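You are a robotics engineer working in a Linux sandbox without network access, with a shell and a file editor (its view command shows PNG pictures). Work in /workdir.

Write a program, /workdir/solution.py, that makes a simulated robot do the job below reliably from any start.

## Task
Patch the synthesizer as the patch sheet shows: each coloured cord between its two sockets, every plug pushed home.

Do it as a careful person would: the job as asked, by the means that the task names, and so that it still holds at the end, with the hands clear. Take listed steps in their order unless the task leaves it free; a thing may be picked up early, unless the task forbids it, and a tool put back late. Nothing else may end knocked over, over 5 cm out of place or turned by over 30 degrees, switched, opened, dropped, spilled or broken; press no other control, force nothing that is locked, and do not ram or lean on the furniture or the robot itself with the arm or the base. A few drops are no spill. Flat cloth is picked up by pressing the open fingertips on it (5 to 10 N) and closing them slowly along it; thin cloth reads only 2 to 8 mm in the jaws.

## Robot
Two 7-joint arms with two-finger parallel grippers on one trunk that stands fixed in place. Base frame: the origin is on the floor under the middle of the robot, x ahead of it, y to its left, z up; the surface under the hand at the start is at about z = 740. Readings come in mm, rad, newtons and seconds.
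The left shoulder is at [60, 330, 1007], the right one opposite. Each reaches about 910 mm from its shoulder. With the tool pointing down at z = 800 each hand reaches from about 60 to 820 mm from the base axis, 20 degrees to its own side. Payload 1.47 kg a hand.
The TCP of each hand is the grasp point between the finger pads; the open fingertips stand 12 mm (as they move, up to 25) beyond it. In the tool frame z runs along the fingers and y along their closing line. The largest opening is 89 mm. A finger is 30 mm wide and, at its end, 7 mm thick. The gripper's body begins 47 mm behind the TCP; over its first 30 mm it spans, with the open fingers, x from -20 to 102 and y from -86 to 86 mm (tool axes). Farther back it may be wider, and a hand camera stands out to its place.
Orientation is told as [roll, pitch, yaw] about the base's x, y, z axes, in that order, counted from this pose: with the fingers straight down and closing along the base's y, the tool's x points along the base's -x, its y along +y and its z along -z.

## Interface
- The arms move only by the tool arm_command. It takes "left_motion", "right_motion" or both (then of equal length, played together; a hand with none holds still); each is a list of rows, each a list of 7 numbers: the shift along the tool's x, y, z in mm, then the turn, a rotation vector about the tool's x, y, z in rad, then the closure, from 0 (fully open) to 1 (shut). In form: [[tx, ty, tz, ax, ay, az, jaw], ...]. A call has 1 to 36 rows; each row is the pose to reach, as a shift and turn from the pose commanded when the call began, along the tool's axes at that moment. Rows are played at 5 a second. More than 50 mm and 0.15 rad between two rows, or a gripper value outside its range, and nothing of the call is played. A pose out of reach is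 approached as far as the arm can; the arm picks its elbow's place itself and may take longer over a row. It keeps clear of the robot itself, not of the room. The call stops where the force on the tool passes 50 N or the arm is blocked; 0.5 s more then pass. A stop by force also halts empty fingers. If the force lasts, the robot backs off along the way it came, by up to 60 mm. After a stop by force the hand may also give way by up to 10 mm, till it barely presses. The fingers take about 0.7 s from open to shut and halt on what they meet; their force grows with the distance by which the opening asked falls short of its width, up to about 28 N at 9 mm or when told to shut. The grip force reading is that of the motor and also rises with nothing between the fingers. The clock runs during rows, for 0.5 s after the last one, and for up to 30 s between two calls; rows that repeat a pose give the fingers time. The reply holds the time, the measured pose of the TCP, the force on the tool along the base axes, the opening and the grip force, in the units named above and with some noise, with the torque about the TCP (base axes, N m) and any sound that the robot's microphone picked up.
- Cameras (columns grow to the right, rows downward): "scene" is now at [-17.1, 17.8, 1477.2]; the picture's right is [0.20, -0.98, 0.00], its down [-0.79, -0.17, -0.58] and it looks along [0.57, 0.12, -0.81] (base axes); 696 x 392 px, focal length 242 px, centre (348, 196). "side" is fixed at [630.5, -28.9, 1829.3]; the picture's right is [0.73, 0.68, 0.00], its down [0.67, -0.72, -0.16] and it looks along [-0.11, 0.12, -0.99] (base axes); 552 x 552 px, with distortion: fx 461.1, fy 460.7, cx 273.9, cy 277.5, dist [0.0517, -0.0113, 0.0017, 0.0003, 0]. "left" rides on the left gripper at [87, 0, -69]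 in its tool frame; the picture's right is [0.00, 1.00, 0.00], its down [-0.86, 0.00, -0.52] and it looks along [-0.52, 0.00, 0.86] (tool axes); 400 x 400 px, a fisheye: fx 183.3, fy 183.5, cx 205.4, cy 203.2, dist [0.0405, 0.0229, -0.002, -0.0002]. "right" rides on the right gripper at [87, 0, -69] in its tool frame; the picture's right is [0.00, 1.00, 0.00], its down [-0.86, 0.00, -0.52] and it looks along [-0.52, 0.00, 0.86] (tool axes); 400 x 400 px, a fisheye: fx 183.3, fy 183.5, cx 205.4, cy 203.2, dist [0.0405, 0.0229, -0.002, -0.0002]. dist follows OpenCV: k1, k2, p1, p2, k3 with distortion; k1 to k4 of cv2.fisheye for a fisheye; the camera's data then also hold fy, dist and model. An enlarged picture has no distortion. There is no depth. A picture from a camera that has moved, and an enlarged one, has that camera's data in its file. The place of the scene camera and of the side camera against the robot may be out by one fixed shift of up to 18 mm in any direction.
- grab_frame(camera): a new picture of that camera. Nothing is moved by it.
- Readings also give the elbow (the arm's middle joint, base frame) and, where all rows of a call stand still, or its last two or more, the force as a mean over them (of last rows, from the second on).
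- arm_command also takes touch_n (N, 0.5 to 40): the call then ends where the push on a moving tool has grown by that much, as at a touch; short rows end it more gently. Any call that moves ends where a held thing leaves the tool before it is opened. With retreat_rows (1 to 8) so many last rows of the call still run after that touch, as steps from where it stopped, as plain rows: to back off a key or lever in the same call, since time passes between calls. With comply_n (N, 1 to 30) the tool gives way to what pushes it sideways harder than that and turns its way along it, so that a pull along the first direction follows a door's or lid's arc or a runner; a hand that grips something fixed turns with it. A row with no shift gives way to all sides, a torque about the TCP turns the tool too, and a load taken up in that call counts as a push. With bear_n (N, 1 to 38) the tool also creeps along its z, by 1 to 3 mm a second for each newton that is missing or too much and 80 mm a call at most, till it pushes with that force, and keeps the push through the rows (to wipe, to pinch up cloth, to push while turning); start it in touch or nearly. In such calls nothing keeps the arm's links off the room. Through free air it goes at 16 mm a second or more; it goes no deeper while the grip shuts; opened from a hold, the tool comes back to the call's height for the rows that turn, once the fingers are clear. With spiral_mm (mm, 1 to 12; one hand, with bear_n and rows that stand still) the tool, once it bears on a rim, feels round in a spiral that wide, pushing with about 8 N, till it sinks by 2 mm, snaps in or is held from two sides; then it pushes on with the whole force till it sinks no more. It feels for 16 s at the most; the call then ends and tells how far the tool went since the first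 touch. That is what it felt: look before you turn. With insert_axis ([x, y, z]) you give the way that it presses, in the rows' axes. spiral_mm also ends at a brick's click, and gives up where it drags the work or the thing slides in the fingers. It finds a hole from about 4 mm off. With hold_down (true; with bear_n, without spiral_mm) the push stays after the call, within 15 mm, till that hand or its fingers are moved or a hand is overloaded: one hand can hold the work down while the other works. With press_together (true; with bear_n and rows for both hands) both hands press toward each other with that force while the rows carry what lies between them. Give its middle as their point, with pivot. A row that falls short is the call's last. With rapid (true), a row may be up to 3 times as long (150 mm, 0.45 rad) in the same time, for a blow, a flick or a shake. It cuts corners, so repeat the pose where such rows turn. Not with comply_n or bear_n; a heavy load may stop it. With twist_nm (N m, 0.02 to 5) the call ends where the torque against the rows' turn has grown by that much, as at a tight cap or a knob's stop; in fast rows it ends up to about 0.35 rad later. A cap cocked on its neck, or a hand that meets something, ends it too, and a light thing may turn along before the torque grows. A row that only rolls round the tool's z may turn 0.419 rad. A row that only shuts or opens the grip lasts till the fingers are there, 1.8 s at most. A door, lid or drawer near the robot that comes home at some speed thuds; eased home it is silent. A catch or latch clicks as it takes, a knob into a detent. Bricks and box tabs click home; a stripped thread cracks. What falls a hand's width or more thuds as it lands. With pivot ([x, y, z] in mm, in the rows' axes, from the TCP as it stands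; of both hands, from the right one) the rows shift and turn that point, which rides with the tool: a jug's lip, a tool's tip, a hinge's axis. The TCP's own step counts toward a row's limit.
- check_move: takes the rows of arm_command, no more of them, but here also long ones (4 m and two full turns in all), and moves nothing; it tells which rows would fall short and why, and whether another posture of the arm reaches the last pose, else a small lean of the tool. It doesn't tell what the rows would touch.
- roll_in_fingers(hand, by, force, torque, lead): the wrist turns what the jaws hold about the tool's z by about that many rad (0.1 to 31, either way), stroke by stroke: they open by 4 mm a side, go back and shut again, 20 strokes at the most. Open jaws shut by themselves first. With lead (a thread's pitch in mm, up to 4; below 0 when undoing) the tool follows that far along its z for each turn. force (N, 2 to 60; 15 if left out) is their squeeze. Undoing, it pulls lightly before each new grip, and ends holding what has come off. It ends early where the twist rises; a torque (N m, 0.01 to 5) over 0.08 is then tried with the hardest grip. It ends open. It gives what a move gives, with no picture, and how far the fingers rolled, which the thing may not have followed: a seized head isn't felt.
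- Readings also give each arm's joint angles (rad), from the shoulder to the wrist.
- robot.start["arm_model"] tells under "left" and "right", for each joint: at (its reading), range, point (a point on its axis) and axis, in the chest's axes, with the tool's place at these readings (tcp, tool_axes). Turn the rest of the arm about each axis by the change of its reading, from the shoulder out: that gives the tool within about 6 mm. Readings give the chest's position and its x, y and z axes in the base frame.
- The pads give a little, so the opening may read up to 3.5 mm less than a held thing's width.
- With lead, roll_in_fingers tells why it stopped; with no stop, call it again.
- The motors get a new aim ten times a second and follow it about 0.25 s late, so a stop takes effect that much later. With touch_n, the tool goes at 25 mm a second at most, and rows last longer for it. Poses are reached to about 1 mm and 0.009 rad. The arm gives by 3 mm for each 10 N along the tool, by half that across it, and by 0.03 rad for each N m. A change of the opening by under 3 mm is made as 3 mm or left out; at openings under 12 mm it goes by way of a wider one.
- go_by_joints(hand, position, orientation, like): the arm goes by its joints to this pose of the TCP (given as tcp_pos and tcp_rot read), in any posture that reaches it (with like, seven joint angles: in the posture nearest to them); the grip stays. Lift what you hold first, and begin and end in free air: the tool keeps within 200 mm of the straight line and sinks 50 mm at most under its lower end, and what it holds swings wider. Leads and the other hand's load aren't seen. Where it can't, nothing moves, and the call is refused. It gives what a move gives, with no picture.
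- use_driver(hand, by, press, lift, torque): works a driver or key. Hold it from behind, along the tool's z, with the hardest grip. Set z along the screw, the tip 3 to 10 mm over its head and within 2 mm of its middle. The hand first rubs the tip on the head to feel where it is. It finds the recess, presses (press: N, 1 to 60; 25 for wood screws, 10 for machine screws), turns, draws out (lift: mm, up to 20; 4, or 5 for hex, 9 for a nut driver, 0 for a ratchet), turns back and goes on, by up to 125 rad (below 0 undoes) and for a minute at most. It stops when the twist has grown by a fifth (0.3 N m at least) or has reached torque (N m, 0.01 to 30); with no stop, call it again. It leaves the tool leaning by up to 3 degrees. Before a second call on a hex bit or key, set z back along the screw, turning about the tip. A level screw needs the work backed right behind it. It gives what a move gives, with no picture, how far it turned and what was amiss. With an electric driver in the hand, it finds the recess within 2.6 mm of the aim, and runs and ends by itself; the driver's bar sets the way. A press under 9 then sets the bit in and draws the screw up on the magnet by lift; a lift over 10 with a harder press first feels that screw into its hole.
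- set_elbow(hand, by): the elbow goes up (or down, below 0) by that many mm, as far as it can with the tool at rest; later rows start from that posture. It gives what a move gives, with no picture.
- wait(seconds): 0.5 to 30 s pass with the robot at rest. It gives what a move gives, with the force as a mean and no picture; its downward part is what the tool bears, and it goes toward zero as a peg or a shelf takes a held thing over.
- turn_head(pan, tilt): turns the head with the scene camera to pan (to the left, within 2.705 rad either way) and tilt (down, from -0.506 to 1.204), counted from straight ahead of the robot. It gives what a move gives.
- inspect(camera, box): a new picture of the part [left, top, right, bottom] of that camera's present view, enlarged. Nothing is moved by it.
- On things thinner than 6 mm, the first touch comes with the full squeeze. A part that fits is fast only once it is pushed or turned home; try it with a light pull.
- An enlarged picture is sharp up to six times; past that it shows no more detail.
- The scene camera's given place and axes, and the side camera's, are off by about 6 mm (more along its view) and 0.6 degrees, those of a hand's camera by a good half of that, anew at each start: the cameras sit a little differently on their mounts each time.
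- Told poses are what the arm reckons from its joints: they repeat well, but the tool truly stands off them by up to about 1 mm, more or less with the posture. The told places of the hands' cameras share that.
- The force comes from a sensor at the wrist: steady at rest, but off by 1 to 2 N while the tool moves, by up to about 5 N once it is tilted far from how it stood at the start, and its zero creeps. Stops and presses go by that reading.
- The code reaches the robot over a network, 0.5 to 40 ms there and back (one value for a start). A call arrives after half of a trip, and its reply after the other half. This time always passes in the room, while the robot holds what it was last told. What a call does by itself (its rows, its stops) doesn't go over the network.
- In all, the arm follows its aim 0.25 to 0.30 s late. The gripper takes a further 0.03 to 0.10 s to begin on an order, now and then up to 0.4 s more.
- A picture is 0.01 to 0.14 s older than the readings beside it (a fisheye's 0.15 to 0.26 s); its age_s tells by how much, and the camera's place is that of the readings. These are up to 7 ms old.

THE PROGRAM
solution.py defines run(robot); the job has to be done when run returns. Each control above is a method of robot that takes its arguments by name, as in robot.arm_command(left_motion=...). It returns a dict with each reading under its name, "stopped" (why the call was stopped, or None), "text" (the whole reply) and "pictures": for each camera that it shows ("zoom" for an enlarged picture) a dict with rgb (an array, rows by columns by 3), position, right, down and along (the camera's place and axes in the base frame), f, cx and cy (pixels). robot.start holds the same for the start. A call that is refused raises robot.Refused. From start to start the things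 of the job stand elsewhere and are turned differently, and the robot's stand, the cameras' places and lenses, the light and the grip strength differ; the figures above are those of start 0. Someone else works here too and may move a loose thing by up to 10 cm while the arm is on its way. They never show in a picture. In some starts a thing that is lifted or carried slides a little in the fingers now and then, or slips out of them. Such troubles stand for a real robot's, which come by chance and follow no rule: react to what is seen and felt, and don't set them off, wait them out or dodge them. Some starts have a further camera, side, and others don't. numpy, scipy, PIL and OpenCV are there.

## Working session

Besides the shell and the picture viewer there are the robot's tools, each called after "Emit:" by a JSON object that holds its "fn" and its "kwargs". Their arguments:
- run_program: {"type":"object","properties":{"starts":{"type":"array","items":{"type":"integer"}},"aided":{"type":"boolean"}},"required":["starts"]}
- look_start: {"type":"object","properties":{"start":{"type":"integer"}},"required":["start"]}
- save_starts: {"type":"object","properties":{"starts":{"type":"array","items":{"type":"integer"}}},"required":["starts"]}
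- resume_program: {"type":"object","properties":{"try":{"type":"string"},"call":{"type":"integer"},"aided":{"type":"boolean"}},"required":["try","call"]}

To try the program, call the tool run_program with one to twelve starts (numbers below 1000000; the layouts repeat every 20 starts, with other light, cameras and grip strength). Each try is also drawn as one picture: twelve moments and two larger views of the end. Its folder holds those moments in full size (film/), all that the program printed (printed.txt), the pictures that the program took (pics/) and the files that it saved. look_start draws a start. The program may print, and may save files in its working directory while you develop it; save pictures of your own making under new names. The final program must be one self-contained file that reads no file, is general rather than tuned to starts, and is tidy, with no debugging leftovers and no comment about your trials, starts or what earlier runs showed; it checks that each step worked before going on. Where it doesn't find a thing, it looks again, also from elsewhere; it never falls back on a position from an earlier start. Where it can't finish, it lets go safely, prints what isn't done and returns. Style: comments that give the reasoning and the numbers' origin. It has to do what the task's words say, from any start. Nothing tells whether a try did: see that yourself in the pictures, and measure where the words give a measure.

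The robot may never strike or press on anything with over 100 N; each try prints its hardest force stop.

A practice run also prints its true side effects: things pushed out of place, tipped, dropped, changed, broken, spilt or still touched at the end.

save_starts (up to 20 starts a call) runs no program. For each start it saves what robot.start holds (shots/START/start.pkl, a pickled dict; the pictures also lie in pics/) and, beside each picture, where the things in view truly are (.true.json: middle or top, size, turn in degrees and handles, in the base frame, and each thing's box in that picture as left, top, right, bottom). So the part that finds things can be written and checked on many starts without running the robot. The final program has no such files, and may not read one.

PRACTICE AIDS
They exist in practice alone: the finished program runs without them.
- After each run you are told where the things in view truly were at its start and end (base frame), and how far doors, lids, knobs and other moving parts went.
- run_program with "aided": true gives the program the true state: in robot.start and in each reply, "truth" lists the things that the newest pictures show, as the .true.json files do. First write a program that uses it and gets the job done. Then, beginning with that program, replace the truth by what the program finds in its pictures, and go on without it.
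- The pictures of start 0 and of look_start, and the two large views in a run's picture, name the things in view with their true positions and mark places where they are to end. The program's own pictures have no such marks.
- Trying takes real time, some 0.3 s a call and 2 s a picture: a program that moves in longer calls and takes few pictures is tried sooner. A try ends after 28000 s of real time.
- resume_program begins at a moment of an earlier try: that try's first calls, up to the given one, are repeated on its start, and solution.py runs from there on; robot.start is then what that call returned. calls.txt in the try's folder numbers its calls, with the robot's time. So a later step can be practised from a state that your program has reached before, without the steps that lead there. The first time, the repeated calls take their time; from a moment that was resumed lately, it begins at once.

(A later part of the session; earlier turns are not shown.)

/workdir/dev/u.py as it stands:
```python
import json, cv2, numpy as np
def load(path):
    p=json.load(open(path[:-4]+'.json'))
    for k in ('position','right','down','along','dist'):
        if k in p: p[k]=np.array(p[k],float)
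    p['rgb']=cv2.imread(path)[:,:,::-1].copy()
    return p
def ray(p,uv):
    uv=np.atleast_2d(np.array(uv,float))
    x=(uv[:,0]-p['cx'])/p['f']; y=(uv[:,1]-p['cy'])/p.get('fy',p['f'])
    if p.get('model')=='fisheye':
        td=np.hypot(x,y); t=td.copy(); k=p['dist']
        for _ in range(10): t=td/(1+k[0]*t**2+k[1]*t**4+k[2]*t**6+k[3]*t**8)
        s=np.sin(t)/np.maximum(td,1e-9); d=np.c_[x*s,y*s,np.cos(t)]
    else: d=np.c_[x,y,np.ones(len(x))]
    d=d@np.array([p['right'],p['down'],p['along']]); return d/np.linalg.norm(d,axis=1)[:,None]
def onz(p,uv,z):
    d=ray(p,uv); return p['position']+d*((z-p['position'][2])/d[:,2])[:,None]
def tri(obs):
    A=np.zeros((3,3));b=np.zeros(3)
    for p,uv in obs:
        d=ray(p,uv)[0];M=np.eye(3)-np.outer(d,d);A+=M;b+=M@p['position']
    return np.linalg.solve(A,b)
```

Emit:
{"fn": "run_program", "kwargs": {"starts": [12,13,14,15,16,17,18,19], "aided": true}}

```text
start 12: the program ran to its end; ended at 6 s after 8 calls; force stops 0; side effects: none; picture: runs/010_start12/film.png
truly, at the start (base frame, mm): white patch cord middle [627.0, -232.0, 743.0]; white patch plug middle [522.0, -223.0, 747.0], turned -83.0 degrees; white patch plug middle [527.0, -263.0, 747.0], turned -83.0 degrees; red patch cord middle [571.0, 180.0, 743.0]; red patch plug middle [473.0, 145.0, 747.0], turned -59.0 degrees; red patch plug middle [493.0, 111.0, 747.0], turned -59.0 degrees; yellow patch cord middle [730.0, -453.0, 743.0]; yellow patch plug middle [628.0, -430.0, 747.0], turned -92.0 degrees; yellow patch plug middle [627.0, -469.0, 747.0], turned -92.0 degrees; blue patch cord middle [756.0, 176.0, 743.0]; blue patch plug middle [670.0, 192.0, 747.0], turned -86.0 degrees; blue patch plug middle [673.0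, 152.0, 747.0], turned -86.0 degrees; green patch cord middle [764.0, 376.0, 743.0]; green patch plug middle [684.0, 443.0, 747.0], turned -119.0 degrees; green patch plug middle [665.0, 409.0, 747.0], turned -119.0 degrees; orange patch cord middle [618.0, -346.0, 743.0]
truly, at the end (base frame, mm): white patch cord middle [627.0, -232.0, 743.0]; white patch plug middle [522.0, -223.0, 747.0], turned -83.0 degrees; white patch plug middle [527.0, -263.0, 747.0], turned -83.0 degrees; red patch cord middle [571.0, 180.0, 743.0]; red patch plug middle [473.0, 145.0, 747.0], turned -59.0 degrees; red patch plug middle [493.0, 111.0, 747.0], turned -59.0 degrees; yellow patch cord middle [730.0, -453.0, 743.0]; yellow patch plug middle [628.0, -430.0, 747.0], turned -92.0 degrees; yellow patch plug middle [627.0, -469.0, 747.0], turned -92.0 degrees; blue patch cord middle [756.0, 176.0, 743.0]; blue patch plug middle [670.0, 192.0, 747.0], turned -86.0 degrees; blue patch plug middle [673.0, 152.0, 747.0], turned -86.0 degrees; green patch cord middle [764.0, 376.0, 743.0]; green patch plug middle [684.0, 443.0, 747.0], turned -119.0 degrees; green patch plug middle [665.0, 409.0, 747.0], turned -119.0 degrees; orange patch cord middle [618.0, -346.0, 743.0]
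go left 3.6 [379.7, 429.6, 1080.4] [0.002, 0.002, 0.002] F [0.0, -0.2, 0.1] M [0.02, 0.01, 0.0] w 88.8 0.0 q [1.042, -0.923, -0.81, 2.121, -0.627, 1.726, -2.773] None {}
go right 5.4 [380.1, -430.5, 1079.9] [0.0, -0.002, 0.0] F [0.0, -0.1, -0.2] M [0.02, 0.01, 0.0] w 88.8 0.0 q [1.25, -1.11, -0.824, 2.098, -0.761, 1.876, -2.62] None {}

start 13: the program ran to its end; ended at 5 s after 8 calls; force stops 0; side effects: none; picture: runs/010_start13/film.png
truly, at the start (base frame, mm): white patch cord middle [610.0, -214.0, 743.0]; white patch plug middle [507.0, -194.0, 747.0], turned -90.0 degrees; white patch plug middle [507.0, -234.0, 747.0], turned -90.0 degrees; red patch cord middle [718.0, 232.0, 747.0]; red patch plug middle [632.0, 284.0, 747.0], turned 53.0 degrees; red patch plug middle [619.0, 246.0, 748.0], turned 87.0 degrees; yellow patch cord middle [575.0, -369.0, 743.0]; yellow patch plug middle [471.0, -371.0, 747.0], turned -78.0 degrees; yellow patch plug middle [479.0, -410.0, 747.0], turned -78.0 degrees; blue patch cord middle [551.0, 185.0, 743.0]; blue patch plug middle [483.0, 264.0, 747.0], turned -128.0 degrees; blue patch plug middle [458.0, 233.0, 747.0], turned -128.0 degrees; green patch cord middle [653.0, 517.0, 743.0]; green patch plug middle [549.0, 511.0, 747.0], turned -75.0 degrees; green patch plug middle [559.0, 473.0, 747.0], turned -75.0 degrees; orange patch cord middle [624.0, -314.0, 743.0]
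truly, at the end (base frame, mm): white patch cord middle [610.0, -214.0, 743.0]; white patch plug middle [507.0, -194.0, 747.0], turned -90.0 degrees; white patch plug middle [507.0, -234.0, 747.0], turned -90.0 degrees; red patch cord middle [718.0, 232.0, 747.0]; red patch plug middle [632.0, 284.0, 747.0], turned 53.0 degrees; red patch plug middle [619.0, 246.0, 748.0], turned 87.0 degrees; yellow patch cord middle [575.0, -369.0, 743.0]; yellow patch plug middle [471.0, -371.0, 747.0], turned -78.0 degrees; yellow patch plug middle [479.0, -410.0, 747.0], turned -78.0 degrees; blue patch cord middle [551.0, 185.0, 743.0]; blue patch plug middle [483.0, 264.0, 747.0], turned -128.0 degrees; blue patch plug middle [458.0, 233.0, 747.0], turned -128.0 degrees; green patch cord middle [653.0, 517.0, 743.0]; green patch plug middle [549.0, 511.0, 747.0], turned -75.0 degrees; green patch plug middle [559.0, 473.0, 747.0], turned -75.0 degrees; orange patch cord middle [624.0, -314.0, 743.0]
go left 2.9 [379.7, 430.0, 1079.8] [-0.002, 0.0, 0.003] F [-0.1, 0.1, -0.1] M [-0.01, 0.0, 0.01] w 88.8 0.1 q [1.042, -0.927, -0.812, 2.122, -0.627, 1.724, -2.772] None {}
go right 4.8 [379.9, -430.3, 1079.9] [0.0, 0.0, 0.0] F [-0.2, 0.3, 0.1] M [-0.04, -0.01, 0.0] w 88.8 0.0 q [1.044, -0.927, -0.812, 2.122, -0.628, 1.726, -2.775] None {}

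start 14: the program ran to its end; ended at 5 s after 8 calls; force stops 0; side effects: none; picture: runs/010_start14/film.png
truly, at the start (base frame, mm): white patch cord middle [841.0, -217.0, 743.0]; white patch plug middle [740.0, -189.0, 747.0], turned -94.0 degrees; white patch plug middle [737.0, -228.0, 747.0], turned -95.0 degrees; red patch cord middle [752.0, 314.0, 743.0]; red patch plug middle [649.0, 332.0, 747.0], turned -88.0 degrees; red patch plug middle [650.0, 292.0, 747.0], turned -89.0 degrees; yellow patch cord middle [747.0, -327.0, 743.0]; yellow patch plug middle [648.0, -359.0, 747.0], turned -61.0 degrees; yellow patch plug middle [668.0, -394.0, 747.0], turned -61.0 degrees; blue patch cord middle [692.0, 238.0, 743.0]; blue patch plug middle [587.0, 252.0, 747.0], turned -78.0 degrees; blue patch plug middle [595.0, 213.0, 747.0], turned -78.0 degrees; green patch cord middle [820.0, 486.0, 743.0]; green patch plug middle [716.0, 488.0, 747.0], turned -80.0 degrees; green patch plug middle [723.0, 449.0, 747.0], turned -80.0 degrees; orange patch cord middle [671.0, -214.0, 743.0]
truly, at the end (base frame, mm): white patch cord middle [841.0, -217.0, 743.0]; white patch plug middle [740.0, -189.0, 747.0], turned -94.0 degrees; white patch plug middle [737.0, -228.0, 747.0], turned -95.0 degrees; red patch cord middle [752.0, 314.0, 743.0]; red patch plug middle [649.0, 332.0, 747.0], turned -88.0 degrees; red patch plug middle [650.0, 292.0, 747.0], turned -89.0 degrees; yellow patch cord middle [747.0, -327.0, 743.0]; yellow patch plug middle [648.0, -359.0, 747.0], turned -61.0 degrees; yellow patch plug middle [668.0, -394.0, 747.0], turned -61.0 degrees; blue patch cord middle [692.0, 238.0, 743.0]; blue patch plug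 middle [587.0, 252.0, 747.0], turned -78.0 degrees; blue patch plug middle [595.0, 213.0, 747.0], turned -78.0 degrees; green patch cord middle [820.0, 486.0, 743.0]; green patch plug middle [716.0, 488.0, 747.0], turned -80.0 degrees; green patch plug middle [723.0, 449.0, 747.0], turned -80.0 degrees; orange patch cord middle [671.0, -214.0, 743.0]
go left 2.9 [380.5, 430.1, 1080.1] [-0.003, -0.004, 0.0] F [0.2, -0.2, 0.2] M [0.04, 0.02, -0.01] w 88.8 0.1 q [1.045, -0.932, -0.812, 2.122, -0.628, 1.724, -2.772] None {}
go right 5.0 [380.0, -430.2, 1079.7] [0.0, -0.003, 0.001] F [-0.1, 0.2, -0.3] M [-0.05, -0.01, -0.01] w 88.8 0.1 q [1.042, -0.932, -0.81, 2.126, -0.63, 1.724, -2.775] None {}

start 15: the program ran to its end; ended at 6 s after 8 calls; force stops 0; side effects: none; picture: runs/010_start15/film.png
truly, at the start (base frame, mm): white patch cord middle [661.0, -303.0, 743.0]; white patch plug middle [557.0, -287.0, 747.0], turned -87.0 degrees; white patch plug middle [559.0, -327.0, 747.0], turned -87.0 degrees; red patch cord middle [723.0, 234.0, 743.0]; red patch plug middle [619.0, 222.0, 747.0], turned -72.0 degrees; red patch plug middle [631.0, 184.0, 747.0], turned -72.0 degrees; yellow patch cord middle [691.0, -544.0, 743.0]; yellow patch plug middle [615.0, -472.0, 747.0], turned -123.0 degrees; yellow patch plug middle [593.0, -506.0, 747.0], turned -123.0 degrees; blue patch cord middle [584.0, 155.0, 743.0]; blue patch plug middle [483.0, 180.0, 747.0], turned -93.0 degrees; blue patch plug middle [481.0, 140.0, 747.0], turned -93.0 degrees; green patch cord middle [521.0, 353.0, 743.0]; green patch plug middle [429.0, 401.0, 747.0], turned -106.0 degrees; green patch plug middle [418.0, 363.0, 747.0], turned -106.0 degrees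; orange patch cord middle [620.0, -398.0, 743.0]
truly, at the end (base frame, mm): white patch cord middle [661.0, -303.0, 743.0]; white patch plug middle [557.0, -287.0, 747.0], turned -87.0 degrees; white patch plug middle [559.0, -327.0, 747.0], turned -87.0 degrees; red patch cord middle [723.0, 234.0, 743.0]; red patch plug middle [619.0, 222.0, 747.0], turned -72.0 degrees; red patch plug middle [631.0, 184.0, 747.0], turned -72.0 degrees; yellow patch cord middle [691.0, -544.0, 743.0]; yellow patch plug middle [615.0, -472.0, 747.0], turned -123.0 degrees; yellow patch plug middle [593.0, -506.0, 747.0], turned -123.0 degrees; blue patch cord middle [584.0, 155.0, 743.0]; blue patch plug middle [483.0, 180.0, 747.0], turned -93.0 degrees; blue patch plug middle [481.0, 140.0, 747.0], turned -93.0 degrees; green patch cord middle [521.0, 353.0, 743.0]; green patch plug middle [429.0, 401.0, 747.0], turned -106.0 degrees; green patch plug middle [418.0, 363.0, 747.0], turned -106.0 degrees; orange patch cord middle [620.0, -398.0, 743.0]
go left 3.2 [379.9, 429.8, 1079.6] [0.001, 0.0, -0.002] F [0.1, 0.0, -0.1] M [-0.01, 0.01, 0.01] w 88.8 0.1 q [1.045, -0.929, -0.812, 2.124, -0.63, 1.726, -2.773] None {}
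go right 5.7 [381.1, -429.0, 1079.6] [0.0, 0.0, 0.002] F [0.0, 0.1, 0.4] M [-0.02, 0.0, 0.0] w 88.8 0.0 q [1.094, -0.963, -0.822, 2.115, -0.658, 1.754, -2.74] None {}

start 16: the program ran to its end; ended at 5 s after 8 calls; force stops 0; side effects: none; picture: runs/010_start16/film.png
truly, at the start (base frame, mm): white patch cord middle [683.0, -231.0, 743.0]; white patch plug middle [579.0, -220.0, 747.0], turned -85.0 degrees; white patch plug middle [583.0, -260.0, 747.0], turned -85.0 degrees; red patch cord middle [555.0, 203.0, 743.0]; red patch plug middle [467.0, 213.0, 747.0], turned -108.0 degrees; red patch plug middle [455.0, 176.0, 747.0], turned -108.0 degrees; yellow patch cord middle [615.0, -473.0, 743.0]; yellow patch plug middle [536.0, -404.0, 747.0], turned -120.0 degrees; yellow patch plug middle [516.0, -439.0, 747.0], turned -120.0 degrees; blue patch cord middle [699.0, 151.0, 743.0]; blue patch plug middle [609.0, 205.0, 747.0], turned -110.0 degrees; blue patch plug middle [596.0, 167.0, 747.0], turned -110.0 degrees; green patch cord middle [573.0, 399.0, 743.0]; green patch plug middle [490.0, 463.0, 747.0], turned -116.0 degrees; green patch plug middle [473.0, 427.0, 747.0], turned -116.0 degrees; orange patch cord middle [639.0, -304.0, 743.0]
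truly, at the end (base frame, mm): white patch cord middle [683.0, -231.0, 743.0]; white patch plug middle [579.0, -220.0, 747.0], turned -85.0 degrees; white patch plug middle [583.0, -260.0, 747.0], turned -85.0 degrees; red patch cord middle [555.0, 203.0, 743.0]; red patch plug middle [467.0, 213.0, 747.0], turned -108.0 degrees; red patch plug middle [455.0, 176.0, 747.0], turned -108.0 degrees; yellow patch cord middle [615.0, -473.0, 743.0]; yellow patch plug middle [536.0, -404.0, 747.0], turned -120.0 degrees; yellow patch plug middle [516.0, -439.0, 747.0], turned -120.0 degrees; blue patch cord middle [699.0, 151.0, 743.0]; blue patch plug middle [609.0, 205.0, 747.0], turned -110.0 degrees; blue patch plug middle [596.0, 167.0, 747.0], turned -110.0 degrees; green patch cord middle [573.0, 399.0, 743.0]; green patch plug middle [490.0, 463.0, 747.0], turned -116.0 degrees; green patch plug middle [473.0, 427.0, 747.0], turned -116.0 degrees; orange patch cord middle [639.0, -304.0, 743.0]
go left 3.0 [379.7, 430.5, 1079.9] [0.0, -0.002, -0.003] F [0.2, -0.3, 0.0] M [0.05, 0.03, 0.0] w 88.7 0.1 q [1.044, -0.93, -0.81, 2.124, -0.63, 1.726, -2.775] None {}
go right 4.9 [379.7, -430.6, 1080.0] [0.0, 0.002, 0.0] F [0.4, 0.1, 0.3] M [-0.02, 0.07, 0.0] w 88.7 0.1 q [1.248, -1.105, -0.826, 2.094, -0.757, 1.876, -2.623] None {}

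start 17: the program ran to its end; ended at 5 s after 8 calls; force stops 0; side effects: none; picture: runs/010_start17/film.png
truly, at the start (base frame, mm): white patch cord middle [755.0, -257.0, 743.0]; white patch plug middle [653.0, -233.0, 747.0], turned -91.0 degrees; white patch plug middle [651.0, -273.0, 747.0], turned -92.0 degrees; red patch cord middle [733.0, 239.0, 743.0]; red patch plug middle [633.0, 268.0, 747.0], turned -95.0 degrees; red patch plug middle [629.0, 228.0, 747.0], turned -95.0 degrees; yellow patch cord middle [795.0, -417.0, 743.0]; yellow patch plug middle [691.0, -426.0, 747.0], turned -74.0 degrees; yellow patch plug middle [702.0, -464.0, 747.0], turned -74.0 degrees; blue patch cord middle [726.0, 175.0, 743.0]; blue patch plug middle [623.0, 195.0, 747.0], turned -90.0 degrees; blue patch plug middle [623.0, 155.0, 747.0], turned -90.0 degrees; green patch cord middle [608.0, 349.0, 743.0]; green patch plug middle [518.0, 312.0, 747.0], turned -71.0 degrees; green patch plug middle [531.0, 275.0, 747.0], turned -71.0 degrees; orange patch cord middle [731.0, -331.0, 743.0]
truly, at the end (base frame, mm): white patch cord middle [755.0, -257.0, 743.0]; white patch plug middle [653.0, -233.0, 747.0], turned -91.0 degrees; white patch plug middle [651.0, -273.0, 747.0], turned -92.0 degrees; red patch cord middle [733.0, 239.0, 743.0]; red patch plug middle [633.0, 268.0, 747.0], turned -95.0 degrees; red patch plug middle [629.0, 228.0, 747.0], turned -95.0 degrees; yellow patch cord middle [795.0, -417.0, 743.0]; yellow patch plug middle [691.0, -426.0, 747.0], turned -74.0 degrees; yellow patch plug middle [702.0, -464.0, 747.0], turned -74.0 degrees; blue patch cord middle [726.0, 175.0, 743.0]; blue patch plug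 middle [623.0, 195.0, 747.0], turned -90.0 degrees; blue patch plug middle [623.0, 155.0, 747.0], turned -90.0 degrees; green patch cord middle [608.0, 349.0, 743.0]; green patch plug middle [518.0, 312.0, 747.0], turned -71.0 degrees; green patch plug middle [531.0, 275.0, 747.0], turned -71.0 degrees; orange patch cord middle [731.0, -331.0, 743.0]
go left 2.8 [380.3, 430.3, 1080.4] [0.0, -0.005, 0.0] F [0.2, 0.4, -0.1] M [-0.06, 0.04, 0.0] w 88.8 0.1 q [1.248, -1.108, -0.822, 2.098, -0.761, 1.874, -2.621] None {}
go right 4.5 [379.9, -430.6, 1079.8] [0.0, -0.002, 0.0] F [0.0, 0.3, 0.5] M [-0.05, -0.01, 0.0] w 88.8 0.1 q [1.246, -1.107, -0.824, 2.096, -0.759, 1.874, -2.623] None {}

start 18: the program ran to its end; ended at 5 s after 8 calls; force stops 0; side effects: none; picture: runs/010_start18/film.png
truly, at the start (base frame, mm): white patch cord middle [725.0, -266.0, 743.0]; white patch plug middle [624.0, -240.0, 747.0], turned -93.0 degrees; white patch plug middle [622.0, -280.0, 747.0], turned -93.0 degrees; red patch cord middle [743.0, 265.0, 743.0]; red patch plug middle [640.0, 282.0, 747.0], turned -88.0 degrees; red patch plug middle [641.0, 242.0, 747.0], turned -88.0 degrees; yellow patch cord middle [551.0, -350.0, 743.0]; yellow patch plug middle [453.0, -314.0, 747.0], turned -100.0 degrees; yellow patch plug middle [447.0, -353.0, 747.0], turned -100.0 degrees; blue patch cord middle [635.0, 225.0, 743.0]; blue patch plug middle [535.0, 193.0, 747.0], turned -61.0 degrees; blue patch plug middle [555.0, 158.0, 747.0], turned -61.0 degrees; green patch cord middle [769.0, 443.0, 743.0]; green patch plug middle [664.0, 447.0, 747.0], turned -80.0 degrees; green patch plug middle [671.0, 407.0, 747.0], turned -80.0 degrees; orange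 patch cord middle [575.0, -277.0, 743.0]
truly, at the end (base frame, mm): white patch cord middle [725.0, -266.0, 743.0]; white patch plug middle [624.0, -240.0, 747.0], turned -93.0 degrees; white patch plug middle [622.0, -280.0, 747.0], turned -93.0 degrees; red patch cord middle [743.0, 265.0, 743.0]; red patch plug middle [640.0, 282.0, 747.0], turned -88.0 degrees; red patch plug middle [641.0, 242.0, 747.0], turned -88.0 degrees; yellow patch cord middle [551.0, -350.0, 743.0]; yellow patch plug middle [453.0, -314.0, 747.0], turned -100.0 degrees; yellow patch plug middle [447.0, -353.0, 747.0], turned -100.0 degrees; blue patch cord middle [635.0, 225.0, 743.0]; blue patch plug middle [535.0, 193.0, 747.0], turned -61.0 degrees; blue patch plug middle [555.0, 158.0, 747.0], turned -61.0 degrees; green patch cord middle [769.0, 443.0, 743.0]; green patch plug middle [664.0, 447.0, 747.0], turned -80.0 degrees; green patch plug middle [671.0, 407.0, 747.0], turned -80.0 degrees; orange patch cord middle [575.0, -277.0, 743.0]
go left 2.9 [380.4, 430.2, 1079.4] [-0.004, 0.001, 0.004] F [0.2, -0.4, 0.2] M [0.06, 0.02, 0.0] w 88.8 0.0 q [1.045, -0.925, -0.815, 2.119, -0.625, 1.726, -2.772] None {}
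go right 4.5 [379.7, -430.6, 1079.2] [0.003, -0.002, -0.004] F [0.0, 0.0, 0.1] M [-0.01, 0.01, 0.01] w 88.8 0.0 q [1.045, -0.932, -0.813, 2.124, -0.63, 1.726, -2.77] None {}

start 19: the program ran to its end; ended at 6 s after 8 calls; force stops 0; side effects: none; picture: runs/010_start19/film.png
truly, at the start (base frame, mm): white patch cord middle [761.0, -357.0, 743.0]; white patch plug middle [658.0, -342.0, 747.0], turned -87.0 degrees; white patch plug middle [659.0, -381.0, 747.0], turned -87.0 degrees; red patch cord middle [602.0, 94.0, 743.0]; red patch plug middle [505.0, 132.0, 747.0], turned -100.0 degrees; red patch plug middle [498.0, 93.0, 747.0], turned -100.0 degrees; yellow patch cord middle [793.0, -482.0, 743.0]; yellow patch plug middle [693.0, -510.0, 747.0], turned -64.0 degrees; yellow patch plug middle [711.0, -545.0, 747.0], turned -64.0 degrees; blue patch cord middle [596.0, -47.0, 743.0]; blue patch plug middle [508.0, 8.0, 747.0], turned -109.0 degrees; blue patch plug middle [492.0, -28.0, 747.0], turned -113.0 degrees; green patch cord middle [608.0, 325.0, 743.0]; green patch plug middle [505.0, 343.0, 747.0], turned -88.0 degrees; green patch plug middle [506.0, 303.0, 747.0], turned -88.0 degrees; orange patch cord middle [607.0, -399.0, 743.0]
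truly, at the end (base frame, mm): white patch cord middle [761.0, -357.0, 743.0]; white patch plug middle [658.0, -342.0, 747.0], turned -87.0 degrees; white patch plug middle [659.0, -381.0, 747.0], turned -87.0 degrees; red patch cord middle [602.0, 94.0, 743.0]; red patch plug middle [505.0, 132.0, 747.0], turned -100.0 degrees; red patch plug middle [498.0, 93.0, 747.0], turned -100.0 degrees; yellow patch cord middle [793.0, -482.0, 743.0]; yellow patch plug middle [693.0, -510.0, 747.0], turned -64.0 degrees; yellow patch plug middle [711.0, -545.0, 747.0], turned -64.0 degrees; blue patch cord middle [596.0, -47.0, 743.0]; blue patch plug middle [508.0, 8.0, 747.0], turned -109.0 degrees; blue patch plug middle [492.0, -28.0, 747.0], turned -113.0 degrees; green patch cord middle [608.0, 325.0, 743.0]; green patch plug middle [505.0, 343.0, 747.0], turned -88.0 degrees; green patch plug middle [506.0, 303.0, 747.0], turned -88.0 degrees; orange patch cord middle [607.0, -399.0, 743.0]
go left 3.6 [380.2, 429.9, 1080.0] [0.002, -0.002, 0.0] F [0.0, 0.0, -0.2] M [-0.01, 0.0, 0.01] w 88.7 0.1 q [1.042, -0.927, -0.81, 2.124, -0.63, 1.724, -2.773] None {}
go right 5.8 [380.1, -429.2, 1080.2] [0.0, 0.0, 0.0] F [0.0, 0.2, 0.0] M [-0.03, 0.01, -0.02] w 88.7 0.1 q [1.045, -0.927, -0.812, 2.121, -0.627, 1.726, -2.772] None {}
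```

```bash
cd /workdir
ls runs/009_start0/pics/*.png; cat > dev/t3.py <<'E'
from u import *
import glob
def proj(p,P):
    d=P-p['position']; c=np.stack([d@p['right'],d@p['down'],d@p['along']],-1)
    return np.stack([p['cx']+p['f']*c[...,0]/c[...,2],p['cy']+p['f']*c[...,1]/c[...,2]],-1)
X,Y=np.meshgrid(np.arange(900,330,-1.6),np.arange(640,-640,-1.6),indexing='ij'); P=np.stack([X,Y,X*0+745],-1)
outs=[]
for s in range(20):
    fs=sorted(glob.glob(f'../runs/0[01][90]_start{s}/pics/*zoom.png'))
    o=np.zeros(X.shape+(3,),np.uint8)
    for f in fs[:2]:
        p=load(f); uv=proj(p,P).astype(np.float32); im=cv2.remap(p['rgb'],uv[...,0],uv[...,1],cv2.INTER_LINEAR)
        m=im.sum(2)>0; m=cv2.erode(m.astype(np.uint8),np.ones((3,3)))>0; o[m]=im[m]
    cv2.putText(o,str(s),(5,20),0,.7,(255,255,0),2); outs.append(o[:,:,::-1])
for g in range(3):
    l=outs[g*8:g*8+8]; cv2.imwrite(f'top{g}.png',np.vstack([np.hstack(l[i:i+2]) for i in range(0,len(l),2)]))
E
cd dev; python3 t3.py
```

```text
runs/009_start0/pics/000_left.png
runs/009_start0/pics/000_right.png
runs/009_start0/pics/000_scene.png
runs/009_start0/pics/000_side.png
runs/009_start0/pics/005_scene.png
runs/009_start0/pics/006_zoom.png
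runs/009_start0/pics/007_zoom.png
runs/009_start0/pics/008_zoom.png
runs/009_start0/pics/009_zoom.png
```

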